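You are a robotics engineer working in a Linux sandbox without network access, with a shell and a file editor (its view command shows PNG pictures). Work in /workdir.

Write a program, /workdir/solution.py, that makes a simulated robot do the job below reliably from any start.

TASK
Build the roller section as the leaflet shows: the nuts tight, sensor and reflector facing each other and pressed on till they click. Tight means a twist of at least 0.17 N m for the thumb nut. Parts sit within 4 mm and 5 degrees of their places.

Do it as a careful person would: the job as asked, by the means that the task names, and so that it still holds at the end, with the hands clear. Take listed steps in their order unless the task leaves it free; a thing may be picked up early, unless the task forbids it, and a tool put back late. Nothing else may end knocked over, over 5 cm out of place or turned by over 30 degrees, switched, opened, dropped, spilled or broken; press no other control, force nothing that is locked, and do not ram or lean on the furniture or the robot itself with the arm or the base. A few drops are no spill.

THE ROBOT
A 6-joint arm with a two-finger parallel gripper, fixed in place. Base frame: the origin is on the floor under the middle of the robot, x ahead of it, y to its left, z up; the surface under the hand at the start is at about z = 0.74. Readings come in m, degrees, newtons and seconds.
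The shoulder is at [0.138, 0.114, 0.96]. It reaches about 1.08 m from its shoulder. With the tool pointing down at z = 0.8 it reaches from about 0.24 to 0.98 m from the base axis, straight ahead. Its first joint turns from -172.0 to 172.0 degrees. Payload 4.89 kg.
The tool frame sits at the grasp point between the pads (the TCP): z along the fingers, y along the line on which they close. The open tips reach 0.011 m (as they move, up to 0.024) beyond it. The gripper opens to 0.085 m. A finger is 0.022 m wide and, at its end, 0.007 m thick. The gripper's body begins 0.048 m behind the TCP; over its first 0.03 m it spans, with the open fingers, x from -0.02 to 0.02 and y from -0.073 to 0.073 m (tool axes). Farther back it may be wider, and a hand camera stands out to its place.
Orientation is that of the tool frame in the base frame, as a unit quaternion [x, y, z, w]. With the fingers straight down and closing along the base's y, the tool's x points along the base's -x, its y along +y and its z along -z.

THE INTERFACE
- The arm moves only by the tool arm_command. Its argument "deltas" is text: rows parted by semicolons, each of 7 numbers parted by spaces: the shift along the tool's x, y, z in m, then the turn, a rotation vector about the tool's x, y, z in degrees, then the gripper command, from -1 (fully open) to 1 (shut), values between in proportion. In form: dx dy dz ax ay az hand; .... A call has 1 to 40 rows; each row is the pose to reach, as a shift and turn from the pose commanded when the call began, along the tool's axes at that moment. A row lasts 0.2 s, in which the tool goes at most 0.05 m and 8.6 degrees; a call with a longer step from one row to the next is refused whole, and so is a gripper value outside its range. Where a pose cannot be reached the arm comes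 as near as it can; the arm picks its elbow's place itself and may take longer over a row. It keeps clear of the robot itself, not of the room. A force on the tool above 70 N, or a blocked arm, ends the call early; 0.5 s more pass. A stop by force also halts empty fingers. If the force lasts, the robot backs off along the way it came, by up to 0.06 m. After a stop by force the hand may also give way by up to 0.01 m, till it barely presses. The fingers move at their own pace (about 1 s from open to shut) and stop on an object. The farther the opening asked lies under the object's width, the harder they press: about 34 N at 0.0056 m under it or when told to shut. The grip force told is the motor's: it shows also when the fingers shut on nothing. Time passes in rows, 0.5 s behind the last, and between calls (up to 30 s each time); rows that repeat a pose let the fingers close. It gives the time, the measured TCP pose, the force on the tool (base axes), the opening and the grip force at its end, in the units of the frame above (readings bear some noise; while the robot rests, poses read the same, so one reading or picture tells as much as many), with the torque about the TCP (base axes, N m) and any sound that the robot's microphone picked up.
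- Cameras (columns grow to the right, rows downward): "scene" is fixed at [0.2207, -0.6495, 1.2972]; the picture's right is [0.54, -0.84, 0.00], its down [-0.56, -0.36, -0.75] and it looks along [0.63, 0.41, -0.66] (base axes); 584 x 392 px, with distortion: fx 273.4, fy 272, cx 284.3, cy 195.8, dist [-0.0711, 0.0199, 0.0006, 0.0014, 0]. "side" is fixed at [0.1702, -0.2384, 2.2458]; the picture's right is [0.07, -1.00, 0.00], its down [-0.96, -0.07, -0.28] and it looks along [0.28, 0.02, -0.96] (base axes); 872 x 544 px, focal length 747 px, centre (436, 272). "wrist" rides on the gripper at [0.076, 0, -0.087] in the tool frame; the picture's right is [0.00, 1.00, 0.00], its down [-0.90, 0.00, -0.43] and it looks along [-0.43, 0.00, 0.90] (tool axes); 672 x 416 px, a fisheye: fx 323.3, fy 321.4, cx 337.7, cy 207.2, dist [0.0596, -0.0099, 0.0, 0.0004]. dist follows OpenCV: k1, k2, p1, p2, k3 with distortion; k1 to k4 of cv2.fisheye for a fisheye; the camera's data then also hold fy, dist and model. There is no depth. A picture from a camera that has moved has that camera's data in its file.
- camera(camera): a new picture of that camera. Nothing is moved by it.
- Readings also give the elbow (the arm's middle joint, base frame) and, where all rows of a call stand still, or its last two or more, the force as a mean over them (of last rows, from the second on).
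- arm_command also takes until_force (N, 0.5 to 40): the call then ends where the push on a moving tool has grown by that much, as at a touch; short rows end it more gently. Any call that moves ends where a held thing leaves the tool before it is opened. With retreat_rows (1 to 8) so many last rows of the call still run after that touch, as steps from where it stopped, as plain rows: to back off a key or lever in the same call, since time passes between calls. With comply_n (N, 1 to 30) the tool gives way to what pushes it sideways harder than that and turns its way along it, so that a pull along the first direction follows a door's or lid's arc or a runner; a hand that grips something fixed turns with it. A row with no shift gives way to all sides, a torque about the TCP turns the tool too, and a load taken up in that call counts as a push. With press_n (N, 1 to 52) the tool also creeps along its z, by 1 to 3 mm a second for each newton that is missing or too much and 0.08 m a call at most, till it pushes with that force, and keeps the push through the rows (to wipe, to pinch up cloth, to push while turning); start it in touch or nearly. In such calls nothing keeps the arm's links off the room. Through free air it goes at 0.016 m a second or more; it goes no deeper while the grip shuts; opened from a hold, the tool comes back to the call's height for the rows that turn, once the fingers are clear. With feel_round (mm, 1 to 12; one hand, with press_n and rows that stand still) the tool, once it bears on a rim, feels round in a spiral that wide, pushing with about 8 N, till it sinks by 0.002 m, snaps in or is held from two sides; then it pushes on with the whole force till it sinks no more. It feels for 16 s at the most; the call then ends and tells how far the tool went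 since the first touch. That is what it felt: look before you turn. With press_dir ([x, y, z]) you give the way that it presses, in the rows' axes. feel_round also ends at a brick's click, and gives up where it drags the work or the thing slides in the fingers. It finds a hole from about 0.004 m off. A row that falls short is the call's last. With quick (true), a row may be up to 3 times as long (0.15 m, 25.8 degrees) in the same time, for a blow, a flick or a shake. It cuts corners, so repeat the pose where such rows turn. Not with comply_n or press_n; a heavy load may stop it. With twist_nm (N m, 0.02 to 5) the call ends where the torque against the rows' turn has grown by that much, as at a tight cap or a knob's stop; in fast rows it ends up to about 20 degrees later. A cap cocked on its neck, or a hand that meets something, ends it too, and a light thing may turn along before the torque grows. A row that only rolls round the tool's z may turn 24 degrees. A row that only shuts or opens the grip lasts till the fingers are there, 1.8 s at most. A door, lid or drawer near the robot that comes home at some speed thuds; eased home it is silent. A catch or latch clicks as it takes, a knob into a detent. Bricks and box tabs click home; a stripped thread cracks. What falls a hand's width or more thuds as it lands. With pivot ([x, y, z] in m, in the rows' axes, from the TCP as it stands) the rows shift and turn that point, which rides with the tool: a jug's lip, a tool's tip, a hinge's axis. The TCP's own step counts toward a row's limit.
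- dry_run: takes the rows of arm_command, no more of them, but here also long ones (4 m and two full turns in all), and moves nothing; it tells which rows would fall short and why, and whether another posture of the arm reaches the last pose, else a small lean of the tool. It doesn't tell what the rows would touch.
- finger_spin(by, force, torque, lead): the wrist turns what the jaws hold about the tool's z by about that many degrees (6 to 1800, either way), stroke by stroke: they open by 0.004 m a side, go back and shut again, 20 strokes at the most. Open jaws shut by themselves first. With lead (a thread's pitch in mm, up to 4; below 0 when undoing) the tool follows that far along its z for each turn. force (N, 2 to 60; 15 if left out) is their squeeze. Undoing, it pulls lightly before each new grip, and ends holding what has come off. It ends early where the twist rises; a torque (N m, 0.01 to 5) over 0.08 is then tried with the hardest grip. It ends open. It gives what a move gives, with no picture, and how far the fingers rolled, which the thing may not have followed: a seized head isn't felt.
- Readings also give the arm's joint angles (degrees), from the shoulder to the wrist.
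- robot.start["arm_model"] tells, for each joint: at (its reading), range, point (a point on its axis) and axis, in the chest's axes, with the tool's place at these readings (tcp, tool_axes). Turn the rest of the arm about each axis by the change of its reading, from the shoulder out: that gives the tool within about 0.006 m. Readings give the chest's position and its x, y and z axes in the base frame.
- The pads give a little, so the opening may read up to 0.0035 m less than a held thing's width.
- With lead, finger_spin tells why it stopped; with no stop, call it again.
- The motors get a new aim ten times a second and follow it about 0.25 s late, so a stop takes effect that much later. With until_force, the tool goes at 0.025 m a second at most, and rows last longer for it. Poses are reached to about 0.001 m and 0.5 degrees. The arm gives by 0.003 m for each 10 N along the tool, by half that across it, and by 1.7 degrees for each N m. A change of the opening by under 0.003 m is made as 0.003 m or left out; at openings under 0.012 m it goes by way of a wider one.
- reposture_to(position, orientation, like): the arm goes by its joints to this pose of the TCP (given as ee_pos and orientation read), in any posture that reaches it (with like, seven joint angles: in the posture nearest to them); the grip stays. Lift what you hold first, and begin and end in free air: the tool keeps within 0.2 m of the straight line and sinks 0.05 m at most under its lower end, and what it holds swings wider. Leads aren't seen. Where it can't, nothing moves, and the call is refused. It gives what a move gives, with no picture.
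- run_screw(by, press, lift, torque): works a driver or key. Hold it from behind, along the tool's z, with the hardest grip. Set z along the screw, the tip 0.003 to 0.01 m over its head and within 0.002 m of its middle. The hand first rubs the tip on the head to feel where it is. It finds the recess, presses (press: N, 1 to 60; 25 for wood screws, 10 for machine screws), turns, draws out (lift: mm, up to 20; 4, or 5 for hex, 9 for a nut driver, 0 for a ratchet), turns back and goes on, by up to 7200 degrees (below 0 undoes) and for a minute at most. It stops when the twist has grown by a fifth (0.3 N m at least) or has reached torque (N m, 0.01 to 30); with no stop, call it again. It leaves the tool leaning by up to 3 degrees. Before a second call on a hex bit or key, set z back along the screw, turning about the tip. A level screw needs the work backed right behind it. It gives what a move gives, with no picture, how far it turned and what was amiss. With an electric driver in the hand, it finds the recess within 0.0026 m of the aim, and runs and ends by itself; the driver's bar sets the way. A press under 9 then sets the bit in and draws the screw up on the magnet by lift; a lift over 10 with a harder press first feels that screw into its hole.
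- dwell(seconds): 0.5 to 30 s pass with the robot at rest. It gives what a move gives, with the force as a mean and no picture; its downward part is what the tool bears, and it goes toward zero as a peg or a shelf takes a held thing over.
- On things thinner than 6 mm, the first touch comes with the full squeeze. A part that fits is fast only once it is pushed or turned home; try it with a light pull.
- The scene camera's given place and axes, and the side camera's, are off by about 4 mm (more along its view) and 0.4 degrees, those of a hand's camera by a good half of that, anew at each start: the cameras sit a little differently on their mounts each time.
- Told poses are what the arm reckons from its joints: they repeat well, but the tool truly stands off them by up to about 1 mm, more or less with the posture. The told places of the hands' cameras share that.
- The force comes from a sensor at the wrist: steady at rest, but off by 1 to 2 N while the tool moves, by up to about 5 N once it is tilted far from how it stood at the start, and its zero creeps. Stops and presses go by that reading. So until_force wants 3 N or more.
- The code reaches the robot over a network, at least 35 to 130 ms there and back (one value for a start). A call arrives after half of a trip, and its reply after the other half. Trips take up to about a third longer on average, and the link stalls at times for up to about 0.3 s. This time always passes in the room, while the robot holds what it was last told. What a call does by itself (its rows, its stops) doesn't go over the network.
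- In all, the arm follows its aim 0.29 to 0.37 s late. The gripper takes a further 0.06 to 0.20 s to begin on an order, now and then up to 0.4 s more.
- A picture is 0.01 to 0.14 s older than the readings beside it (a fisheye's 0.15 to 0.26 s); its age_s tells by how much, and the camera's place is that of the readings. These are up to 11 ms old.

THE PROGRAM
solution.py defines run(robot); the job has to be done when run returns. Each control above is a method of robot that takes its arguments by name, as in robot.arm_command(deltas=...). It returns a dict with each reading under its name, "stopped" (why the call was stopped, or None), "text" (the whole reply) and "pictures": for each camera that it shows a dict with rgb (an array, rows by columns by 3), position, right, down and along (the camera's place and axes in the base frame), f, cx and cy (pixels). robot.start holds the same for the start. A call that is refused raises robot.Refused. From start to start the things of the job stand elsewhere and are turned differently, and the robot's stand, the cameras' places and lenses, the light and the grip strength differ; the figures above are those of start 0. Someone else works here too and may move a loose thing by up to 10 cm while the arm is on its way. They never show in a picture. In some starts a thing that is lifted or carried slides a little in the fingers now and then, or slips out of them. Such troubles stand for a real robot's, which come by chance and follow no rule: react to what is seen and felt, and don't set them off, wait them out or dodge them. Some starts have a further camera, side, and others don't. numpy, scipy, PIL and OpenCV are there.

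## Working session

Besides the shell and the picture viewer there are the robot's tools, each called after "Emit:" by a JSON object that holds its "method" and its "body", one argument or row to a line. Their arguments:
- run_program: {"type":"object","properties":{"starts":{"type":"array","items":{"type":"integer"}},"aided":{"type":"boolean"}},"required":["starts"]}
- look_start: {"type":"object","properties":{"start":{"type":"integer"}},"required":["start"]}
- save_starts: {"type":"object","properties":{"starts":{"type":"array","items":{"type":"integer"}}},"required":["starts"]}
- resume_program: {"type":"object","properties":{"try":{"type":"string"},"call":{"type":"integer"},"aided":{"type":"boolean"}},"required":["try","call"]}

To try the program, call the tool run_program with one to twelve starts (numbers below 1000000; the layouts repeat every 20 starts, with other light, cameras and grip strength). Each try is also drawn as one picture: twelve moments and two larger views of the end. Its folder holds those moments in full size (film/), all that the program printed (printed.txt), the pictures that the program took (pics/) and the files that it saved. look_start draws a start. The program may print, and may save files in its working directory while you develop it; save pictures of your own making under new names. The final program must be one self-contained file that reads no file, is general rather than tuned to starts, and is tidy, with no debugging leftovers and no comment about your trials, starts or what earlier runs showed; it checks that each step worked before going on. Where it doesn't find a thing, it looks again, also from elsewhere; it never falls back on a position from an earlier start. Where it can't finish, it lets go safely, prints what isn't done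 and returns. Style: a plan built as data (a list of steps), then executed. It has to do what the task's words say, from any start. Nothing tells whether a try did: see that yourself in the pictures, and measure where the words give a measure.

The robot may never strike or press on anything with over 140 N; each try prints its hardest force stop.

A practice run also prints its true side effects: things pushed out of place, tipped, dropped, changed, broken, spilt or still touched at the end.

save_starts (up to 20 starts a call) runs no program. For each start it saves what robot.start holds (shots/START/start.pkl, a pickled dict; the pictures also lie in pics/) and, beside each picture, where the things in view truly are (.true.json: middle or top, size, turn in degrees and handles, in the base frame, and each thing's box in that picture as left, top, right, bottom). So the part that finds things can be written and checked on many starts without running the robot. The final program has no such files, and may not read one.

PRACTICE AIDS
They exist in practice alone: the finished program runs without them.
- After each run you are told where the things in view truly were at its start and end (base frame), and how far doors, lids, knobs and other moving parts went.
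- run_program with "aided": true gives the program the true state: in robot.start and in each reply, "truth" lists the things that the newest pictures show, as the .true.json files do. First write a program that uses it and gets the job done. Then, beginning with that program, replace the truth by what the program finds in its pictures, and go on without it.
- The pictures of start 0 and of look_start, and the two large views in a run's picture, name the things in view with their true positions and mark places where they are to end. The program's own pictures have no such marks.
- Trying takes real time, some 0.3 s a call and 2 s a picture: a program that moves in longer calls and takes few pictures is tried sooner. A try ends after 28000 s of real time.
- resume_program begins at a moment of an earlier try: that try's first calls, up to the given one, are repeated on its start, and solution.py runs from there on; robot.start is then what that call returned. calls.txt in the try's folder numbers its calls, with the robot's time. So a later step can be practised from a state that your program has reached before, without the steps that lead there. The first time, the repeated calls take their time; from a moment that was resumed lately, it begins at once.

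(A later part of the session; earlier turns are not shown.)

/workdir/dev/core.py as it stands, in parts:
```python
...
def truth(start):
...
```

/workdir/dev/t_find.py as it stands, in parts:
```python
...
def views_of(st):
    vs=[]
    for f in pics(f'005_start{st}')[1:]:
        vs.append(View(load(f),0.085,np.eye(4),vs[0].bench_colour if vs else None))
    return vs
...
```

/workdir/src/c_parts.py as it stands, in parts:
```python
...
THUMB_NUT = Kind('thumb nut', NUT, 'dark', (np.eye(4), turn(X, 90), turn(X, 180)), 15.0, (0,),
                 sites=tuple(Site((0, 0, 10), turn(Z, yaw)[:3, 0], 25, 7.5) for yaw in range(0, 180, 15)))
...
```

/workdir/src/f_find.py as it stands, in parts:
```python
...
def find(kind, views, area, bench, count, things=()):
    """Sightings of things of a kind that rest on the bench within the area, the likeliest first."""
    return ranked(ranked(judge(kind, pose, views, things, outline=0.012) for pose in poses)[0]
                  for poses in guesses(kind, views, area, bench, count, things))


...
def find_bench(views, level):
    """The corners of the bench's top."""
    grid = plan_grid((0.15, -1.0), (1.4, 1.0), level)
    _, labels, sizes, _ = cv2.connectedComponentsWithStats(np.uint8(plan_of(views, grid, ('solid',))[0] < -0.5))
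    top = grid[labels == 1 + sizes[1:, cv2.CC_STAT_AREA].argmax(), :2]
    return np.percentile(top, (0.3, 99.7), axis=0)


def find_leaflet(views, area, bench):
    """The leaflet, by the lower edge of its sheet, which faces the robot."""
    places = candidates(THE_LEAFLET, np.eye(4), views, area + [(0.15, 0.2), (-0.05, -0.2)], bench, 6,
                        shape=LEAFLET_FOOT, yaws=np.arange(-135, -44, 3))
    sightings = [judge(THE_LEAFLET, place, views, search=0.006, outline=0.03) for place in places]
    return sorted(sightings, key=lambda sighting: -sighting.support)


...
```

```bash
cd /workdir; cat src/j_job.py; cat dev/log.py dev/mk dev/nospin.py dev/mkres dev/core.py
```

```text
# ---------------------------------------------------------------- the job

ATTEMPTS = 6
THREAD = 6          # mm that a nut travels from its thread's start until it is tight
PITCH = 0.8         # mm
TIGHT = 0.25        # N m, with a margin over what counts as tight


@dataclass
class Way:
    """How a kind of part goes onto its seat, in mm and degrees."""
    hover: float        # the height over the seat from which the camera checks part and frame
    entry: float        # the height at which it is lined up, just clear of what takes it
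    within: float       # how closely it is lined up
    degrees: float
    takes: object       # what makes it stay once it touches, and tells whether it does
    yaws: tuple = (0,)  # the turns about the upright under which the part is the same


@dataclass
class Step:
    name: str
    action: object
    kind: Kind
    seat: np.ndarray
    way: Way = None


def rests(arm, height):
    """A part that is only laid in has to come nearly all the way down."""
    return height < 6.5 * MM


def catches(arm, height):
    """A nut has to hold against a light pull; if it doesn't, it is felt onto its stud."""
    if not arm.feel(0.004 * Z, 5):
        return True
    arm.send([arm.pose] * 2, press_n=8, feel_round=4)
    arm.send([arm.pose] * 4, press_n=1)
    return not arm.feel(0.004 * Z, 5)


def clicks(arm, height):
    """A post is pressed on until it clicks."""
    arm.sounds = ''
    arm.send([arm.pose] * 2, press_n=22, feel_round=3)
    for force in (24, 30):
        if 'snap' not in arm.sounds:
            arm.send([arm.pose] * 12, press_n=force)
    trace('pressed', arm.force, arm.sounds)  # dev
    arm.send([arm.pose] * 8, press_n=2)
    return 'snap' in arm.sounds


def sits(worker, kind, seat, views):
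    """The sighting of a part on that seat of the frame, if the views show it there."""
    scene = worker.scene
    place = scene.frame @ seat
    others = [thing for thing in scene.obstacles() if thing[0] is FRAME or gap(thing[1], place)[0] > 0.01]
    seen = judge(kind, place, views, others, spread=ON_SEAT)
    trace('seated', kind.name, untwist(inverse(place) @ seen.pose) * 1e3, seen.likeness, seen.support, seen.firmness)  # dev
    sketch('seated', best_views(views, kind.shape, place)[0], [(kind.shape, seen.pose)])  # dev
    distance, angle = gap(place, seen.pose)
    if seen.support > 0.4 and seen.firmness > 0.25 and seen.likeness > 0.55 and distance < 3 * MM and angle < 3:
        return seen
    return None


def confirm(worker, kind, seat):
    """Sees that a part sits on its seat: from where the hand is, or else from other sides."""
    scene = worker.scene
    others = [entry for entry in scene.fitted if gap(entry[1], seat)[0] > 0.01]
    scene.fitted = others + [(kind, seat)]
    view = worker.look()
    worker.measure_frame(view)
    if not sits(worker, kind, seat, [view]):
        worker.free_hand()
        views = worker.look_round(apply(scene.frame, seat[:3, 3]), (-80, 0, 80), 0.21)
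        if not sits(worker, kind, seat, views + [view]):
            return False
    return True


def place(worker, step):
    """Fetches a part, lowers it onto its seat until it stays there, lets go and checks it."""
    arm, scene, way = worker.arm, worker.scene, step.way
    seat = worker.fetch(step.kind, [step.seat @ turn(Z, yaw) for yaw in way.yaws])
    for _ in range(3):
        worker.travel(raised(scene.frame @ seat @ inverse(worker.held), way.hover * MM))
        view = worker.look()
        if not worker.measure_held(view):
            raise Setback('the %s cannot be made out in the fingers' % step.kind.name)
        worker.measure_frame(view)
        home = scene.frame @ seat @ inverse(worker.held)
        entry = raised(home, way.entry * MM)
        if not (arm.kinematics.reaches(home, 0.5) and scene.admits(entry, arm.opening, 0.0)):
            raise Setback('the %s has slid too far in the fingers' % step.kind.name)
        arm.move(entry, step=0.01)
        arm.settle(entry, way.within * MM, way.degrees, worker.held[:3, 3])
        arm.feel(-(way.entry + 4) * MM * Z, 5)
        trace('touch', step.kind.name, (arm.pose - home)[:3, 3] * 1e3)  # dev
        if way.takes(arm, arm.pose[2, 3] - home[2, 3]):
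            break
        trace('NOT TAKEN')  # dev
        arm.move(raised(arm.pose, way.entry * MM), step=0.005, until_force=6)
    else:
        raise Setback('the %s does not go onto its seat' % step.kind.name)
    worker.release()
    if not confirm(worker, step.kind, step.seat):
        scene.fitted.pop()
        raise Setback('the %s does not sit in its place' % step.kind.name)


def tighten(worker, step):
    """Grips a nut that is on its stud and spins it down until the twist rises."""
    arm, scene = worker.arm, worker.scene
    tool = next(scene.spinning_grips(apply(scene.frame, step.seat[:3, 3]), arm.pose), None)
    if tool is None:
        raise Setback('the hand cannot get at the nut')
    if gap(arm.pose, raised(tool, 0.05))[0] > 0.01:
        worker.travel(raised(tool, 0.05))
    worker.measure_frame(worker.look())
    view = worker.look()
    heights = [raised(step.seat, height * MM) for height in (THREAD, THREAD / 2, 0)]
    seat = max(heights, key=lambda seat: judge(THUMB_NUT, scene.frame @ seat, [view], search=0).merit)
    nut = Part(THUMB_NUT, scene.frame @ seat)
    tool[:3, 3] = nut.pose[:3, 3] + (tip_reach(0.025) + 3.5 * MM) * Z
    worker.straddle(nut, tool, 0.04)
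    for _ in range(4):
        reply = arm.take(worker.robot.finger_spin(by=1800, force=15, torque=TIGHT, lead=PITCH))
        trace('rolled', reply['fingers rolled'])  # dev
        if 'twist' in reply['text']:
            break
    worker.release()
    if 'twist' not in reply['text'] or not confirm(worker, THUMB_NUT, step.seat):
        raise Setback('the nut is not tight yet')


def make_plan():
    rolling = Way(hover=30, entry=17, within=0.5, degrees=0.25, takes=rests, yaws=(0, 180))
    guiding = Way(hover=30, entry=19, within=0.3, degrees=0.1, takes=rests)
    threading = Way(hover=34, entry=7, within=0.3, degrees=1, takes=catches, yaws=tuple(range(0, 360, 30)))
    pressing = Way(hover=45, entry=17, within=0.3, degrees=0.3, takes=clicks)

    def at(x, y, z):
        return shift(x * MM, y * MM, z * MM)

    plan = [Step('brake roller', place, BRAKE_ROLLER, at(BRAKE_SLOT, 0, AXLE_LEVEL), rolling)]
    for n, x in enumerate([x for x in SLOTS if x != BRAKE_SLOT], 1):
        plan.append(Step('steel roller %d' % n, place, STEEL_ROLLER, at(x, 0, AXLE_LEVEL), rolling))
    for n, yaw in enumerate((0, 180), 1):
        plan.append(Step('side guide %d' % n, place, SIDE_GUIDE, turn(Z, yaw) @ at(0, 93, RAIL_TOP), guiding))
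    for n, (x, y) in enumerate(STUDS, 1):
        plan.append(Step('thumb nut %d' % n, place, THUMB_NUT, at(x, y, RAIL_TOP + FLANGE + THREAD), threading))
        plan.append(Step('tightening nut %d' % n, tighten, THUMB_NUT, at(x, y, RAIL_TOP + FLANGE)))
    plan.append(Step('sensor', place, BEAM_SENSOR, at(0, PEG_Y, BAR_TOP), pressing))
    plan.append(Step('reflector', place, THE_REFLECTOR, at(0, -PEG_Y, BAR_TOP), pressing))
    return plan


def persist(worker, name, action):
    """Does a thing; after a setback it frees the hand, takes stock and tries again."""
    for attempt in range(ATTEMPTS):
        trace('STEP', name)  # dev
        try:
            if attempt:
                worker.free_hand()
                if worker.rack:
                    worker.take_stock()
            action()
            return True
        except (Setback, worker.robot.Refused) as setback:
            trace('SETBACK', setback)  # dev
            print('%s: %s' % (name, setback))
    return False


def run(robot):
    plan = make_plan()
    worker = Worker(robot, [step.kind for step in plan if step.action is place])
    if persist(worker, 'survey', worker.survey):
        while plan and persist(worker, plan[0].name, lambda: plan[0].action(worker, plan[0])):
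            plan.pop(0)
    persist(worker, 'clearing the hand', worker.free_hand)
    print('Not done: ' + ', '.join(step.name for step in plan) if plan else 'The roller section is built.')


import pickle as _pickle
np.set_printoptions(precision=4, suppress=True, linewidth=220)
_T = {'f': None, 'n': 0}
def _fmt(x):
    if isinstance(x, (list, tuple)): return "(" + " ".join(_fmt(y) for y in x) + ")"
    if isinstance(x, np.ndarray): return "[" + " ".join("%.4g" % round(y, 4 if abs(x).max() < 1.5 else 2) for y in x.ravel()) + "]"
    return "%.3g" % x if isinstance(x, (float, np.floating)) and abs(x) < 100 else str(x)
def trace(*a):
    if _T['f'] is None: _T['f'] = open('trace.txt', 'w', buffering=1)
    print('%3d' % _T['n'], *[_fmt(x) for x in a], file=_T['f'])
def sketch(name, view, items):
    sc = 2
    im = cv2.resize((255 * (view.rgb[:, :, ::-1] / 255.) ** 0.8).astype(np.uint8), None, fx=sc, fy=sc, interpolation=cv2.INTER_CUBIC)
    for k, (shape, pose) in enumerate(items):
        _, uv, _ = visible_edges(view, shape, pose, items[k + 1:])
        for u, v in uv:
            cv2.circle(im, (int(round(((u + .5) * sc - .5) * 16)), int(round(((v + .5) * sc - .5) * 16))), 12, (0, 255, 0) if k == 0 else (255, 0, 255), -1, cv2.LINE_AA, 4)
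    cv2.imwrite('sk_%03d_%s.jpg' % (_T['n'], name), im)
_STATES = {}
def keep_state(w):
    sc = w.scene
    _STATES[_T['n']] = dict(k=len(_STATES), opening=w.arm.opening, tool=w.arm.pose, mount=w.mount, colour=w.bench_colour, frame=sc.frame, area=sc.area,
        held=w.held, origin=w.part and w.part.pose, part=w.part and w.part.kind.name, loose=[(p.kind.name, p.pose) for p in sc.loose], fitted=[(k.name, s) for k, s in sc.fitted], fixtures=[p for _, p in sc.fixtures])
def true_held(w, pads, expected):
    if w.robot.truth:
        c = middle_of(w.part.kind.shape, pads @ expected)
        t = min(w.robot.truth, key=lambda t: np.linalg.norm(np.array(t['centre']) - c))
        trace('   true', t['name'], (np.array(t['centre']) - c) @ pads[:3, :3] * 1e3, 'tilt', t['tilt'], 'mine', (middle_of(w.part.kind.shape, w.arm.pose @ w.held) - c) @ pads[:3, :3] * 1e3)
class Logged:
    def __init__(self, robot):
        self._r = robot; self.start = robot.start; self.Refused = robot.Refused; self.log = []; self.truth = robot.start.get('truth')
    def __getattr__(self, name):
        f = getattr(self._r, name)
        def call(**kw):
            r = f(**kw); _T['n'] += 1
            self.log.append((_T['n'], name, kw, {k: v for k, v in r.items() if k != 'pictures'}))
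            if r.get('truth'): self.truth = r['truth']
            extra = [l for l in r['text'].split('\n') if l and l.split(':')[0] not in ('time_s','ee_pos','orientation','contact_force','mean force','ft_torque','opening','grasp_force','joint angles','elbow','chest position','chest axes',"joints allow a turn about the tool's z of",'taken')]
            opts = {k: v for k, v in kw.items() if k != 'deltas'}
            if name != 'camera' and (extra or opts):
                trace('   >', name.replace('arm_command', ''), opts, 't', r.get('time_s'), str(r.get('ee_pos')), 'F', r.get('contact_force'), 'T', r.get('ft_torque'), 'o', r.get('opening'), [e.replace(': the force on the tool changed by as much as was asked; the commanded pose now lies on the row\'s line, as far along as the tool got', ' (touch)') for e in extra])
            return r
        return call
    def save(self):
        _pickle.dump({k: v for k, v in self.start.items() if k != 'pictures'}, open('start.pkl', 'wb'))
        _pickle.dump(self.log, open('log.pkl', 'wb')); _pickle.dump(_STATES, open('states.pkl', 'wb'))

_run = run
def run(robot):
    robot = Logged(robot)
    try:
        _run(robot)
    finally:
        robot.save()
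#!/bin/bash
cd /workdir; cat src/*.py dev/log.py "$@" > solution.py; python3 -m py_compile solution.py
def tighten(worker, step):
    pass
ATTEMPTS = 4
#!/usr/bin/env python3
# mkres RUN CALL extra... : dev build whose Worker is restored from the newest state at or before CALL
import sys,pickle,base64,subprocess
run,call=sys.argv[1],int(sys.argv[2])
S=pickle.load(open(f'/workdir/runs/{run}/states.pkl','rb')); s=S[max(n for n in S if n<=call)]
st=pickle.load(open(f'/workdir/shots/{int(run.split("start")[1])%20}/start.pkl','rb')); st.pop('pictures',None)
try: st=pickle.load(open(f'/workdir/runs/{run}/start.pkl','rb'))
except OSError: pass
open('/tmp/res.py','w').write('''
import base64 as _b
_S, _ST = _pickle.loads(_b.b64decode(%r))
def restored(robot, kit):
    KINDS = {k.name: k for k in list(globals().values()) if isinstance(k, Kind)}
    now, robot.start = robot.start, _ST
    w = Worker(robot, kit); w.arm.take(now); s = _S; sc = w.scene
    w.mount, w.bench_colour, sc.frame, sc.area = s['mount'], s['colour'], s['frame'], s['area']
    sc.loose = [Part(KINDS[k], p) for k, p in s['loose']]; sc.fitted = [(KINDS[k], p) for k, p in s['fitted']]
    sc.fixtures = list(zip((LEAFLET, RACK), s['fixtures']))
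    w.rack = [s['fixtures'][1] @ shift(x * MM, 0, RACK_LEVEL * MM) for x in SLOTS]
    w.arm.jaws = 1.0 if now['grasp_force'] > 5 else 1 - 2 * now['opening'] / FULL_OPENING
    if s['part']:
        w.part = Part(KINDS[s['part']], s.get('origin', s['tool'] @ s['held'])); w.arm.holding = now['opening']
    if s['held'] is not None:
        w.held = s['held']; w.grip = Grip(s['tool'], s['held'], now['opening'], now['opening'] + 0.015, 0, 0)
    _T['n'] = %d
    return w
'''%(base64.b64encode(pickle.dumps((s,st))),call))
subprocess.run(['/workdir/dev/mk','/tmp/res.py']+sys.argv[3:])
import glob,sys
sys.path.insert(0,'/workdir/dev')
exec(compile(''.join(open(f).read() for f in sorted(glob.glob('/workdir/src/*.py'))),'solution','exec'))
from tools import load,pics,stack
np.set_printoptions(precision=4,suppress=True,linewidth=200)
def draw(view,items,sc=2,crop=None,reach=None,gamma=0.8):
    im=cv2.resize((255*(view.rgb[:,:,::-1]/255.)**gamma).astype(np.uint8),None,fx=sc,fy=sc,interpolation=cv2.INTER_CUBIC)
    for shape,pose in items:
        p,t=shape.edges(apply(inverse(pose),view.eye)); uv=view.project(apply(pose,p)); ok=view.shows(uv)
        for (u,v),o in zip(uv,ok):
            cv2.circle(im,(int(round(((u+.5)*sc-.5)*16)),int(round(((v+.5)*sc-.5)*16))),14,(0,255,0) if o else (0,0,255),-1,cv2.LINE_AA,4)
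    if crop is not None:
        if isinstance(crop,int):
            c=view.project(apply(items[0][1],items[0][0].corners.mean(0))); c=np.clip(c,crop,np.array([672,416])-crop).astype(int); crop=(c[0]-crop,c[1]-crop,c[0]+crop,c[1]+crop)
        im=im[crop[1]*sc:crop[3]*sc,crop[0]*sc:crop[2]*sc]
    return im
import json,pickle
def truth(start):
    T={}
    for c in ['side','scene','wrist']:
        for t in json.load(open(f'/workdir/shots/{start%20}/pics/000_{c}.true.json'))['things']: T[(t['name'],tuple(t['centre']))]=t
    out=[]
    for (n,c),t in T.items():
        if n=='roller frame': out.append((n,FRAME,flat((c[0],c[1],0.74),t['yaw'])))
        elif n.endswith('roller'): out.append((n,ROLLER,flat(c,t['yaw'])))
        elif n=='side guide': out.append((n,GUIDE,flat((c[0],c[1],0.74),t['yaw'])))
        elif n=='thumb nut': out.append((n,NUT,flat((c[0],c[1],0.74))))
        elif n=='beam sensor': out.append((n,SENSOR,flat(c,t['yaw'])@turn(X,90)@shift(z=-.045)))
        elif n=='reflector': out.append((n,REFLECTOR,flat(c,t['yaw'])@turn(X,96)@shift(z=-.046)))
    return out
def maskpic(v):
    im=np.zeros_like(v.rgb)
    for k,c in [('solid',(70,70,70)),('grey',(160,160,160)),('dark',(255,0,255)),('blue',(255,80,0)),('green',(0,200,0)),('yellow',(0,220,220)),('red',(0,0,255))]:
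        im[v.colours[k]]=c
    im[~v.clear]//=3
    return im
def trace(*a): print(*a)
def sketch(*a): pass
def true_held(*a): pass
def keep_state(w): pass
KINDS={k.name:k for k in list(globals().values()) if isinstance(k,Kind)}
def rundir(run): return (glob.glob(f'/workdir/runs/{run}') or sorted(glob.glob(f'/workdir/runs/{run}*')))[-1]
def states(run): return pickle.load(open(rundir(run)+'/states.pkl','rb'))
def moment(run,n,mount=None):
    S=states(run); s=S[n]; f=sorted(glob.glob(rundir(run)+'/pics/*wrist.png'))[1+s['k']]
    v=View(load(f),s['opening'],s['mount'] if mount is None else mount,s['colour'])
    sc=Scene(None); sc.frame=s['frame']; sc.area=s['area']; sc.loose=[Part(KINDS[k],p) for k,p in s['loose']]; sc.fitted=[(KINDS[k],p) for k,p in s['fitted']]; sc.fixtures=list(zip((LEAFLET,RACK),s['fixtures']))
    return v,sc,s
def vdict(v):
    return dict(rgb=v.rgb,position=v.eye,right=v.pose[:3,0],down=v.pose[:3,1],along=v.pose[:3,2],dist=v.lens,f=v.focal[0],fy=v.focal[1],cx=v.centre[0],cy=v.centre[1])
import re,os
def remount(run):
    f=rundir(run)+'/mount2.pkl'
    if not os.path.exists(f):
        S=states(run); ns=sorted(S); tr=open(rundir(run)+'/trace.txt').read()
        nm=int(re.search(r'(?m)^ *(\d+) mount',tr)[1]); after=S[[n for n in ns if n>nm][0]]
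        vs=[moment(run,n,after['mount'])[0] for n in ns if n<=nm]; p=after['frame']; p=flat((*p[:2,3],.74),heading(p[:,0]))
        m,p=calibrate(vs[-4:]+best_views(vs[:-4],FRAME,p,3),p,after['mount']); m,p=calibrate(vs[-4:]+best_views(vs[:-4],FRAME,p,3),p,m)
        print(run,untwist(m)*1e3,p[:3,3]); pickle.dump(m,open(f,'wb'))
    return pickle.load(open(f,'rb'))
def calls(run,pat): return [int(x) for x in re.findall(r'(?m)^ *(\d+) '+pat,open(rundir(run)+'/trace.txt').read())]
```

```bash
cd /workdir; cat dev/t_find.py dev/t_plan.py dev/st dev/tr; ls runs | tail -30; ls shots
```

```text
from core import *
import time
AREA=np.array([[0.30,-0.78],[1.08,0.45]])
def views_of(st):
    vs=[]
    for f in pics(f'005_start{st}')[1:]:
        vs.append(View(load(f),0.085,np.eye(4),vs[0].bench_colour if vs else None))
    return vs
if __name__=='__main__':
  ims=[]
  for st in [int(a) for a in sys.argv[1:]]:
    vs=views_of(st); T=truth(st)
    F=find(THE_FRAME,vs,AREA,0.74,1)[0]
    mount,P=calibrate(vs,F.pose,np.eye(4)); bench=P[2,3]
    print(st,'mount',untwist(mount)*1e3,'bench %.4f'%bench,'frame', np.round(gap(P,[p for n,_,p in T if n=='roller frame'][0]),4))
    R=find_rack(vs,AREA,bench)[:2]; L=find_leaflet(vs,AREA,bench)
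    print('  rack',['%.3f %.3f %.1f %.2f %.2f'%(*s.pose[:2,3],heading(s.pose[:,0]),s.likeness,s.support) for s in R], [p[:2,3] for n,_,p in T if n=='brake roller'])
    print('  leaf',['%.2f %.2f'%(s.likeness,s.support) for s in L[:4]],L[0].pose[:2,3])
    ims.append(draw(vs[4],[(LEAFLET,L[0].pose),(FULL_RACK,R[0].pose)],sc=1)[::2,::2])
    for kind,name,n in [(SIDE_GUIDE,'side guide',3),(THUMB_NUT,'thumb nut',7),(BEAM_SENSOR,'beam sensor',1),(THE_REFLECTOR,'reflector',1)]:
        t0=time.time(); S=find(kind,vs,AREA,bench,n,[(FRAME,P)]); dt=time.time()-t0
        out=[]
        for s in S:
            g=min((gap(s.pose,p) for nm,_,p in T if nm==name),key=lambda g:g[0])
            out.append('%.0f/%.0f° %.2f %.2f'%(g[0]*1e3,0 if kind is THUMB_NUT else g[1],s.likeness,s.support))
        print('  ',kind.name,' | '.join(out))
  cv2.imwrite('../v/a.png',stack(ims,4))
from core import *
import time
for st in map(int,sys.argv[1:]) if sys.argv[1:] else range(20):
    S=pickle.load(open(f'/workdir/shots/{st}/start.pkl','rb'))
    sc=Scene(Kinematics(S)); sc.area=np.array([[.385,-.84],[1.17,.55]])
    T=truth(st); sc.frame=[p for n,s,p in T if n=='roller frame'][0]
    sc.loose=[Part(KINDS[{'beam sensor':'sensor'}.get(n,n)],p) for n,s,p in T if n!='roller frame']
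    for p in sc.loose:
        if p.kind.shape is not ROLLER: p.pose=raised(p.pose,0.74-apply(p.pose,p.kind.shape.corners)[:,2].min())
    out=[]
    def go(p,seats):
        t0=time.time(); o=[]
        for _ in range(4):
            try: t=sc.transfer(p,seats)
            except Setback as e: o.append('FAIL'); break
            if t.seat is not None: sc.loose.remove(p); sc.fitted.append((p.kind,t.seat)); break
            goal=t.spot@inverse(t.grip.held)
            r=sc.route(raised(t.grip.pose,LIFT),raised(goal,.03),t.grip.width,None)
            o.append('r%.2f l%d/%d w%d d%.2f->%d%s'%(np.hypot(*(p.middle-sc.kinematics.base)[:2]),math.degrees(math.acos(min(1,-t.grip.pose[2,2]))),t.grip.roll,t.grip.width*1e3,np.linalg.norm(p.middle-middle_of(p.kind.shape,t.spot)),math.degrees(math.acos(-goal[2,2])),'' if r else ' NOROUTE')); p.pose=t.spot
        if o: out.append(p.kind.name[-6:]+': '+' | '.join(o)+' (%.1fs)'%(time.time()-t0))
    for x,p in zip(SLOTS,[p for p in sc.loose if p.kind.shape is ROLLER]):
        s=shift(x*MM,0,AXLE_LEVEL*MM); go(p,[s,s@turn(Z,180)])
    for a,p in zip((0,180),[p for p in sc.loose if p.kind is SIDE_GUIDE]): go(p,[turn(Z,a)@shift(0,.093,.046)])
    for (x,y),p in zip(STUDS,[p for p in sc.loose if p.kind is THUMB_NUT]): go(p,[shift(x*MM,y*MM,.056)@turn(Z,a) for a in range(0,360,30)])
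    for k,y in ((BEAM_SENSOR,1),(THE_REFLECTOR,-1)):
        for p in [p for p in sc.loose if p.kind is k]: go(p,[shift(0,y*.124,.011)])
    print(st,'; '.join(out))
#!/usr/bin/env python3
import sys,glob,re,collections,numpy as np
np.set_printoptions(precision=2,suppress=True,linewidth=200)
D=collections.defaultdict(list)
for pre in sys.argv[1:]:
  for f in sorted(glob.glob('/workdir/runs/%s*/trace.txt'%pre)):
    for l in open(f):
        m=re.match(r' *(\d+) (judged|between|held|touch|seated|frame|mount|rolled) (brake roller|steel roller|side guide|thumb nut|sensor|reflector)? ?(\[.*|[-\d].*)',l)
        if m:
            v=[float(x) for x in re.findall(r'-?\d+\.?\d*(?:e-?\d+)?',m[4])]
            D[m[2],(m[3] or '').replace('brake ','').replace('steel ','')].append((v,f.split('/')[-2],m[1]))
for k in sorted(D):
    n=collections.Counter(len(v[0]) for v in D[k]).most_common(1)[0][0]; A=np.array([v[0] for v in D[k] if len(v[0])==n])
    if k[0]=='held': A=A[:,[0,1,2,4,6,7,14,15]]
    if k[0]=='mount': A=A[:,-2:]
    print('%-7s %-10s %3d'%(*k,len(A)),' '.join('%.2g/%.2g/%.2g'%tuple(np.percentile(c,[0,50,100])) for c in A.T))
#!/bin/bash
# tr RUN [from-pattern]
for d in /workdir/runs/$1*; do echo "== $d"; sed -n "/${2:-STEP}/,\$p" $d/trace.txt | cut -c1-${3:-230}; done
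007_start0
008_start0
009_start0
010_start0
011_start0
011_start3
011_start6
011_start8
012_start0
012_start1
012_start18
012_start2
012_start3
012_start4
012_start5
012_start8
013_start1
013_start10
013_start11
013_start12
013_start13
013_start14
013_start18
013_start2
013_start4
013_start5
013_start8
013_start9
014_start9
015_start8
0
1
10
11
12
13
14
15
16
17
18
19
2
3
4
5
6
7
8
9
```

```bash
cd /workdir/dev; export OMP_NUM_THREADS=1; ls ../runs | grep 005; (time python3 t_find.py 21 22 23 24 25 28) > /tmp/f1.txt 2>&1 & (time python3 t_find.py 29 31 35 37 38 39) > /tmp/f2.txt 2>&1; wait; cat /tmp/f1.txt /tmp/f2.txt
```

```text
005_start21
005_start22
005_start23
005_start24
005_start25
005_start28
005_start29
005_start31
005_start35
005_start37
005_start38
005_start39
21 mount [-0.5956  0.1081  2.1288  3.9217 -0.1198 -1.4616] bench 0.7403 frame [0.002  0.0244]
  rack ['0.679 0.316 90.3 0.98 0.51', '0.678 0.366 90.2 0.81 0.42'] [array([0.68 , 0.364])]
  leaf ['0.45 0.14', '0.29 0.09', '0.28 0.08', '0.30 0.07'] [ 0.6912 -0.0167]
   side guide 2/0° 1.00 0.68 | 1/1° 1.00 0.65 | 14/90° 0.95 0.34 | 15/90° 0.88 0.31 | 18/170° 0.69 0.26 | 91/179° 0.68 0.19
   thumb nut 1/0° 0.96 0.83 | 2/0° 0.97 0.78 | 1/0° 0.93 0.78 | 2/0° 0.98 0.71 | 15/0° 0.87 0.48 | 16/0° 0.90 0.37 | 18/0° 0.79 0.35 | 528/0° 0.75 0.38 | 524/0° 0.59 0.53 | 17/0° 0.77 0.29 | 759/0° 0.65 0.37 | 680/0° 0.56 0.45 | 707/0° 0.62 0.38 | 385/0° 0.60 0.23
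   sensor 4/90° 0.96 0.62 | 74/120° 0.50 0.28
   reflector 1/1° 0.98 0.57 | 25/96° 0.73 0.33
22 mount [ 0.1145  0.1424 -0.8144  1.9925  2.0486  2.3594] bench 0.7392 frame [0.0015 0.0236]
  rack ['0.680 0.266 90.1 0.98 0.55', '0.680 0.266 90.0 0.98 0.55'] [array([0.68 , 0.314])]
  leaf ['0.26 0.10', '0.42 0.08', '0.34 0.08', '0.33 0.07'] [ 0.5657 -0.059 ]
   side guide 2/0° 1.00 0.77 | 1/0° 1.00 0.73 | 21/180° 0.80 0.47 | 14/90° 0.84 0.35 | 101/180° 0.58 0.31 | 392/81° 0.00 0.29
   thumb nut 1/0° 0.96 0.72 | 1/0° 0.96 0.63 | 1/0° 0.97 0.60 | 1/0° 0.91 0.55 | 15/0° 0.88 0.33 | 15/0° 0.85 0.32 | 486/0° 0.74 0.41 | 15/0° 0.81 0.33 | 687/0° 0.73 0.40 | 14/0° 0.79 0.35 | 733/0° 0.65 0.48 | 656/0° 0.55 0.45 | 547/0° 0.51 0.38 | 202/0° 0.60 0.29
   sensor 2/0° 0.94 0.49 | 22/123° 0.72 0.24
   reflector 1/1° 0.98 0.59 | 23/132° 0.82 0.28
23 mount [-0.8375 -0.1293 -3.1403  3.8236  0.4514 -2.4113] bench 0.7388 frame [0.0032 0.2796]
  rack ['0.677 0.164 90.1 0.99 0.54', '0.677 0.114 90.1 0.83 0.43'] [array([0.68 , 0.214])]
  leaf ['0.42 0.13', '0.39 0.12', '0.27 0.11', '0.27 0.10'] [ 0.5164 -0.1666]
   side guide 4/0° 1.00 0.93 | 3/0° 0.99 0.68 | 21/180° 0.87 0.56 | 12/90° 0.87 0.38 | 108/90° 0.74 0.23 | 436/83° 0.00 0.33
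   thumb nut 4/0° 0.97 0.81 | 3/0° 0.98 0.80 | 3/0° 0.95 0.81 | 3/0° 0.97 0.77 | 15/0° 0.87 0.48 | 18/0° 0.82 0.41 | 414/0° 0.81 0.41 | 328/0° 0.80 0.37 | 14/0° 0.79 0.33 | 340/0° 0.82 0.29 | 416/0° 0.73 0.38 | 19/0° 0.66 0.39 | 345/0° 0.74 0.30 | 334/0° 0.59 0.36
   sensor 3/1° 0.97 0.67 | 76/118° 0.59 0.32
   reflector 3/1° 0.99 0.68 | 24/96° 0.60 0.19
24 mount [ 0.0344  0.2866  0.0629  0.8627 -0.8779 -0.7906] bench 0.7393 frame [0.0033 0.0627]
  rack ['0.527 0.163 90.0 0.97 0.55', '0.527 0.213 90.0 0.80 0.49'] [array([0.53 , 0.214])]
  leaf ['0.94 0.49', '0.94 0.48', '0.94 0.48', '0.94 0.48'] [ 0.8853 -0.0812]
   side guide 4/0° 0.98 0.78 | 3/0° 0.99 0.67 | 12/90° 0.91 0.38 | 13/90° 0.81 0.34 | 468/107° 0.03 0.35 | 480/66° 0.01 0.26
   thumb nut 4/0° 0.92 0.82 | 3/0° 0.92 0.79 | 3/0° 0.93 0.73 | 3/0° 0.95 0.69 | 14/0° 0.89 0.37 | 630/0° 0.79 0.46 | 14/0° 0.82 0.41 | 658/0° 0.91 0.31 | 614/0° 0.83 0.38 | 18/0° 0.81 0.36 | 68/0° 0.77 0.30 | 16/0° 0.62 0.41 | 712/0° 0.65 0.37 | 192/0° 0.19 0.37
   sensor 4/0° 0.92 0.64 | 72/122° 0.83 0.42
   reflector 3/1° 0.96 0.62 | 19/96° 0.74 0.21
25 mount [ 0.6355  5.1857 -4.8241  0.1428  1.53   -1.4184] bench 0.7387 frame [0.0028 0.1711]
  rack ['0.632 0.213 90.0 0.98 0.54', '0.632 0.213 90.0 0.98 0.54'] [array([0.63 , 0.264])]
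  leaf ['0.97 0.65', '0.97 0.65', '0.26 0.14', '0.23 0.12'] [ 1.0194 -0.052 ]
   side guide 3/0° 1.00 0.69 | 3/0° 1.00 0.63 | 10/90° 0.93 0.38 | 17/90° 0.81 0.27 | 320/116° 0.01 0.34 | 516/127° 0.06 0.18
   thumb nut 3/0° 0.95 0.82 | 3/0° 0.98 0.76 | 3/0° 0.95 0.77 | 4/0° 0.94 0.69 | 16/0° 0.92 0.44 | 17/0° 0.88 0.40 | 378/0° 0.92 0.21 | 564/0° 0.69 0.39 | 689/0° 0.86 0.22 | 501/0° 0.80 0.25 | 12/0° 0.70 0.35 | 15/0° 0.69 0.34 | 785/0° 0.66 0.35 | 745/0° 0.54 0.45
   sensor 3/0° 0.97 0.63 | 77/90° 0.55 0.25
   reflector 4/1° 0.98 0.62 | 46/120° 0.56 0.27
28 mount [ 1.0982  0.747  -1.8344 -1.1147 -0.7928  2.3197] bench 0.7375 frame [0.0026 0.5628]
  rack ['0.530 0.214 90.1 0.98 0.55', '0.530 0.214 90.3 0.98 0.53'] [array([0.53 , 0.264])]
  leaf ['0.96 0.51', '0.96 0.51', '0.96 0.51', '0.96 0.51'] [ 0.9084 -0.0818]
   side guide 3/0° 0.99 0.85 | 2/0° 1.00 0.82 | 13/180° 0.81 0.33 | 10/90° 0.81 0.30 | 411/119° 0.04 0.44 | 407/88° 0.03 0.30
   thumb nut 3/0° 0.97 0.84 | 3/0° 0.98 0.77 | 2/0° 0.95 0.75 | 3/0° 0.87 0.78 | 15/0° 0.91 0.42 | 469/0° 0.80 0.44 | 15/0° 0.81 0.39 | 683/0° 0.74 0.45 | 15/0° 0.77 0.36 | 462/0° 0.66 0.44 | 468/0° 0.75 0.33 | 12/0° 0.73 0.33 | 466/0° 0.55 0.50 | 247/0° 0.04 0.37
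   sensor 3/0° 0.91 0.83 | 70/120° 0.87 0.41
   reflector 3/1° 0.99 0.67 | 27/117° 0.64 0.23

real	3m27.495s
user	3m21.383s
sys	0m0.857s
29 mount [ 0.8652 -0.6254 -0.4066 -1.6756  0.7483 -1.3162] bench 0.7387 frame [0.002  0.1587]
  rack ['0.529 0.266 90.1 0.98 0.56', '0.529 0.316 90.0 0.79 0.50'] [array([0.53 , 0.314])]
  leaf ['0.97 0.58', '0.96 0.49', '0.96 0.49', '0.96 0.49'] [ 0.899  -0.0743]
   side guide 1/0° 1.00 0.85 | 2/0° 1.00 0.80 | 11/90° 0.90 0.41 | 14/90° 0.83 0.28 | 345/123° 0.04 0.47 | 353/96° 0.03 0.30
   thumb nut 2/0° 0.95 0.83 | 2/0° 0.95 0.77 | 2/0° 0.95 0.76 | 791/0° 0.74 0.58 | 783/0° 0.74 0.59 | 494/0° 0.80 0.48 | 508/0° 0.82 0.42 | 16/0° 0.74 0.34 | 17/0° 0.64 0.44 | 397/0° 0.70 0.36 | 518/0° 0.71 0.33 | 18/0° 0.63 0.37 | 324/0° 0.61 0.36 | 452/0° 0.59 0.24
   sensor 2/1° 0.97 0.74 | 75/119° 0.85 0.46
   reflector 2/1° 0.99 0.65 | 23/123° 0.83 0.30
31 mount [ 1.0082 -0.5815  0.1704  0.7002  1.683  -2.469 ] bench 0.7394 frame [0.0016 0.3922]
  rack ['0.678 0.165 90.0 0.99 0.54', '0.680 0.168 92.9 0.96 0.32'] [array([0.68 , 0.214])]
  leaf ['0.33 0.10', '0.38 0.09', '0.23 0.08', '0.39 0.07'] [ 0.5627 -0.2304]
   side guide 2/0° 1.00 0.85 | 2/1° 1.00 0.77 | 16/90° 0.84 0.45 | 16/180° 0.86 0.37 | 103/179° 0.70 0.28 | 327/93° 0.00 0.32
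   thumb nut 2/0° 0.98 0.77 | 2/0° 0.94 0.80 | 2/0° 0.95 0.79 | 2/0° 0.98 0.77 | 14/0° 0.84 0.38 | 779/0° 0.82 0.40 | 562/0° 0.79 0.40 | 15/0° 0.82 0.36 | 18/0° 0.76 0.39 | 492/0° 0.74 0.40 | 564/0° 0.73 0.36 | 13/0° 0.68 0.38 | 563/0° 0.54 0.35 | 486/0° 0.38 0.38
   sensor 2/0° 0.93 0.80 | 74/120° 0.82 0.48
   reflector 1/0° 0.99 0.66 | 19/178° 0.56 0.29
35 mount [-0.9946 -1.4924 -0.7383  2.5662  0.9532 -1.6085] bench 0.7390 frame [0.002  0.3364]
  rack ['0.680 0.314 90.2 0.98 0.40', '0.680 0.363 90.3 0.81 0.40'] [array([0.68 , 0.364])]
  leaf ['0.38 0.07', '0.42 0.04', '0.36 0.04', '0.41 0.04'] [ 0.5364 -0.2904]
   side guide 2/0° 1.00 0.78 | 3/0° 1.00 0.70 | 13/90° 0.88 0.38 | 19/90° 0.74 0.35 | 97/179° 0.65 0.19 | 409/75° 0.00 0.33
   thumb nut 3/0° 0.98 0.76 | 3/0° 0.97 0.76 | 3/0° 0.97 0.70 | 2/0° 0.97 0.65 | 16/0° 0.93 0.39 | 16/0° 0.86 0.31 | 547/0° 0.74 0.37 | 542/0° 0.61 0.49 | 602/0° 0.72 0.32 | 771/0° 0.65 0.38 | 13/0° 0.73 0.28 | 16/0° 0.67 0.33 | 579/0° 0.50 0.40 | 282/0° 0.63 0.20
   sensor 2/1° 0.94 0.59 | 73/119° 0.82 0.38
   reflector 2/1° 0.98 0.63 | 26/173° 0.63 0.18
37 mount [ 1.7121 -1.115  -0.2988 -2.7603  1.8772  3.8303] bench 0.7386 frame [0.0029 0.156 ]
  rack ['0.728 0.265 90.2 0.99 0.56', '0.728 0.216 90.2 0.77 0.48'] [array([0.73 , 0.314])]
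  leaf ['0.49 0.24', '0.49 0.23', '0.49 0.23', '0.44 0.15'] [0.7224 0.0663]
   side guide 3/0° 0.98 0.85 | 3/0° 0.99 0.80 | 15/90° 0.87 0.41 | 17/90° 0.83 0.42 | 101/179° 0.76 0.23 | 263/104° 0.00 0.37
   thumb nut 3/0° 0.95 0.77 | 2/0° 0.97 0.74 | 2/0° 0.98 0.63 | 3/0° 0.92 0.62 | 14/0° 0.92 0.42 | 15/0° 0.86 0.44 | 16/0° 0.76 0.41 | 499/0° 0.65 0.46 | 17/0° 0.73 0.37 | 206/0° 0.66 0.44 | 375/0° 0.72 0.34 | 424/0° 0.53 0.41 | 364/0° 0.43 0.46 | 317/0° 0.57 0.30
   sensor 2/0° 0.97 0.68 | 75/90° 0.53 0.26
   reflector 3/1° 0.99 0.61 | 21/96° 0.72 0.18
38 mount [-0.1791  1.5893  0.041   2.33   -2.8015  0.3389] bench 0.7384 frame [0.0019 0.0536]
  rack ['0.629 0.315 90.0 0.99 0.58', '0.629 0.365 90.0 0.81 0.50'] [array([0.63 , 0.364])]
  leaf ['0.97 0.63', '0.37 0.20', '0.37 0.20', '0.19 0.08'] [1.0059 0.1112]
   side guide 2/0° 1.00 0.78 | 2/0° 1.00 0.77 | 13/180° 0.91 0.37 | 15/90° 0.84 0.26 | 95/180° 0.64 0.25 | 456/8° 0.00 0.31
   thumb nut 2/0° 0.95 0.77 | 2/0° 0.97 0.74 | 2/0° 0.98 0.73 | 2/0° 0.89 0.74 | 658/0° 0.70 0.49 | 411/0° 0.72 0.37 | 17/0° 0.73 0.35 | 17/0° 0.66 0.40 | 410/0° 0.59 0.46 | 13/0° 0.76 0.29 | 13/0° 0.69 0.31 | 620/0° 0.56 0.44 | 660/0° 0.65 0.33 | 349/0° 0.60 0.20
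   sensor 2/0° 0.99 0.58 | 76/122° 0.71 0.21
   reflector 2/1° 0.98 0.67 | 35/96° 0.73 0.32
39 mount [ 0.0731  0.4658  1.4524 -2.2758 -0.9269 -0.1472] bench 0.7394 frame [0.0012 0.4109]
  rack ['0.681 0.264 90.1 0.98 0.53', '0.681 0.314 90.1 0.82 0.46'] [array([0.68 , 0.314])]
  leaf ['0.27 0.08', '0.19 0.08', '0.24 0.07', '0.24 0.07'] [ 0.5547 -0.2173]
   side guide 1/0° 0.99 0.69 | 2/0° 0.99 0.66 | 11/90° 0.91 0.32 | 15/90° 0.82 0.32 | 101/179° 0.64 0.25 | 300/93° 0.00 0.32
   thumb nut 1/0° 0.96 0.77 | 2/0° 0.98 0.73 | 2/0° 0.97 0.73 | 2/0° 0.94 0.75 | 16/0° 0.91 0.41 | 408/0° 0.78 0.42 | 407/0° 0.80 0.35 | 18/0° 0.77 0.34 | 529/0° 0.70 0.40 | 19/0° 0.72 0.37 | 16/0° 0.83 0.26 | 778/0° 0.65 0.36 | 333/0° 0.46 0.34 | 341/0° 0.49 0.25
   sensor 2/1° 0.96 0.54 | 75/122° 0.78 0.25
   reflector 3/1° 0.99 0.58 | 17/97° 0.66 0.19

real	3m26.422s
user	3m18.389s
sys	0m2.469s
```

```bash
cd /workdir/dev; export OMP_NUM_THREADS=1; cat > t_leaf.py <<'E'
from core import *
from t_find import views_of
A=np.array([[.385,-.84],[1.17,.55]])
for st in map(int,sys.argv[1:]):
    vs=views_of(st)
    L=find_leaflet(vs,A,.74); print(st,'leaf',['%.2f %.2f'%(s.likeness,s.support) for s in L[:4]],L[0].pose[:2,3], find_bench(vs,.74).ravel())
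    if st==29:
        print([p[:2,3] for n,_,p in truth(st) if n=='thumb nut']); print([ (s.pose[:2,3],round(s.merit,2)) for s in find(THUMB_NUT,vs,A,.74,9)[:8]])
E
python3 t_leaf.py 21 22 23 29 & python3 t_leaf.py 31 35 37 39; wait; sed -i 's/shift(0,.093,.046)/shift(0,.093,.047)/; s/y\*MM,.056/y*MM,.059/; s/y\*.124,.011/y*.124,.012/' t_plan.py; python3 t_plan.py 0 1 2 3 4 5 6 7 8 9 > /tmp/p1 & python3 t_plan.py 10 11 12 13 14 15 16 17 18 19 > /tmp/p2; wait; cat /tmp/p1 /tmp/p2
```

```text
31 leaf ['0.97 0.59', '0.23 0.09', '0.27 0.04', '0.31 0.04'] [ 1.051  -0.1832] [ 0.4825 -0.8425  1.265   0.5425]
35 leaf ['0.98 0.63', '0.38 0.08', '0.38 0.08', '0.37 0.06'] [1.0385 0.0948] [ 0.4875 -0.6975  1.2725  0.7025]
37 leaf ['0.97 0.52', '0.97 0.52', '0.97 0.52', '0.26 0.11'] [ 1.1072 -0.1331] [ 0.5325 -0.7425  1.3075  0.64  ]
39 leaf ['0.97 0.62', '0.97 0.62', '0.27 0.09', '0.18 0.07'] [ 1.0543 -0.172 ] [ 0.4825 -0.7425  1.2625  0.6475]
21 leaf ['0.98 0.55', '0.29 0.09', '0.29 0.08', '0.30 0.07'] [1.0437 0.0919] [ 0.485  -0.695   1.275   0.7075]
22 leaf ['0.99 0.69', '0.97 0.64', '0.33 0.08', '0.34 0.07'] [1.051  0.0223] [ 0.485  -0.7475  1.27    0.645 ]
23 leaf ['0.98 0.58', '0.42 0.15', '0.27 0.11', '0.40 0.10'] [ 1.0402 -0.1001] [ 0.485 -0.84   1.265  0.545]
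29 leaf ['0.97 0.58', '0.96 0.48', '0.96 0.48', '0.96 0.48'] [ 0.8983 -0.0754] [ 0.3375 -0.7425  1.115   0.645 ]
[array([ 0.498, -0.472]), array([ 0.368, -0.155]), array([ 0.395, -0.543]), array([ 0.434, -0.417])]
[(array([ 0.3952, -0.5426]), np.float64(1.78)), (array([ 0.498 , -0.4716]), np.float64(1.73)), (array([ 0.434 , -0.4161]), np.float64(1.71)), (array([1.0477, 0.2457]), np.float64(1.35)), (array([1.0355, 0.2489]), np.float64(1.31)), (array([0.8089, 0.0642]), np.float64(1.3)), (array([ 1.1188, -0.2786]), np.float64(1.26)), (array([0.8231, 0.068 ]), np.float64(1.24))]
0 sensor: r0.99 l29/0 w19 d0.26->30 | r0.72 l44/0 w29 d0.03->45 (0.3s); lector: r0.65 l53/0 w39 d0.04->43 (0.1s)
1 sensor: r0.92 l14/0 w29 d0.20->14 | r0.72 l59/0 w29 d0.03->30 (0.3s); lector: r0.76 l59/0 w39 d0.05->36 (0.1s)
2 mb nut: r0.98 l14/0 w25 d0.25->14 (0.4s); sensor: r0.89 l0/0 w29 d0.17->0 | r0.72 l30/0 w29 d0.03->59 (0.3s); lector: r0.75 l0/0 w39 d0.03->0 | r0.72 l59/0 w39 d0.04->36 (0.5s)
3 sensor: r1.00 l30/0 w19 d0.28->30 | r0.72 l59/0 w29 d0.03->30 (0.3s); lector: r0.97 l15/0 w19 d0.25->16 | r0.72 l59/0 w39 d0.04->36 (0.3s)
4 mb nut: r0.93 l14/0 w25 d0.22->14 (0.5s); sensor: r0.71 l44/0 w29 d0.03->45 (0.1s); lector: r0.80 l0/0 w39 d0.07->0 | r0.73 l53/0 w39 d0.04->43 (0.3s)
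5 mb nut: r1.01 l29/0 w25 d0.29->29 (0.4s); sensor: r0.50 l59/0 w29 d0.04->30 (0.1s); lector: r0.79 l59/0 w39 d0.08->36 (0.1s)
6 mb nut: r0.95 l14/0 w25 d0.23->14 (0.4s); sensor: r0.78 l59/0 w29 d0.07->30 (0.1s); lector: r0.73 l59/0 w39 d0.04->36 (0.1s)
7 sensor: r0.75 l0/0 w29 d0.03->0 | r0.72 l30/0 w29 d0.03->59 (0.3s); lector: r0.48 l59/0 w39 d0.06->36 (0.1s)
8 sensor: r0.67 l59/0 w29 d0.03->30 (0.1s); lector: r0.82 l0/0 w39 d0.11->0 | r0.72 l59/0 w39 d0.04->36 (0.3s)
9 mb nut: r0.34 l14/0 w25 d0.18->14 (0.4s); sensor: r0.62 l59/0 w29 d0.03->30 (0.2s); lector: r0.51 l59/0 w39 d0.13->36 (0.1s)
10 mb nut: r0.95 l14/0 w25 d0.23->14 (0.4s); mb nut: r0.93 l14/0 w25 d0.19->14 (0.4s); sensor: r0.77 l59/0 w29 d0.05->30 (0.1s); lector: r0.67 l59/0 w39 d0.04->36 (0.1s)
11 mb nut: r1.00 l29/0 w25 d0.28->29 (0.4s); sensor: r0.64 l30/0 w29 d0.03->59 (0.1s); lector: r0.92 l15/0 w39 d0.20->14 | r0.72 l53/0 w39 d0.04->43 (0.4s)
12 mb nut: r1.01 l29/0 w25 d0.29->29 (0.4s); sensor: r0.56 l59/0 w29 d0.03->30 (0.1s); lector: r0.86 l59/0 w39 d0.15->36 (0.1s)
13 mb nut: r0.98 l29/0 w25 d0.26->29 (0.5s); mb nut: r0.99 l29/0 w25 d0.27->29 (0.4s); sensor: r0.78 l0/0 w29 d0.07->0 | r0.72 l44/0 w29 d0.03->45 (0.3s); lector: r0.87 l0/0 w39 d0.14->0 | r0.73 l59/0 w39 d0.04->36 (0.4s)
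14 sensor: r0.79 l0/0 w29 d0.07->0 | r0.72 l30/0 w29 d0.03->59 (0.3s); lector: r0.94 l15/0 w19 d0.22->16 | r0.72 l59/0 w39 d0.04->36 (0.2s)
15 sensor: r0.76 l0/0 w29 d0.04->0 | r0.78 l44/0 w29 d0.03->45 (1.1s); lector: r0.78 l59/0 w39 d0.11->36 (0.1s)
16 sensor: r0.56 l53/0 w29 d0.03->37 (0.1s); lector: r0.67 l59/0 w39 d0.04->36 (0.1s)
17 mb nut: r1.01 l29/0 w25 d0.29->29 (0.5s); mb nut: r0.95 l14/0 w25 d0.21->14 (0.5s); sensor: r0.80 l45/0 w29 d0.08->45 (0.2s); lector: r0.85 l0/0 w39 d0.13->0 | r0.72 l59/0 w39 d0.04->36 (0.3s)
18  guide: r0.96 l14/15 w5 d0.42->0 (0.4s); sensor: r0.66 l29/0 w29 d0.03->60 (0.1s); lector: r0.81 l59/0 w39 d0.10->36 (0.1s)
19 mb nut: r0.93 l14/0 w25 d0.22->14 (0.4s); sensor: r0.81 l59/0 w29 d0.10->30 (0.1s); lector: r0.97 l29/0 w39 d0.25->29 | r0.72 l44/0 w39 d0.04->51 (0.5s)
```

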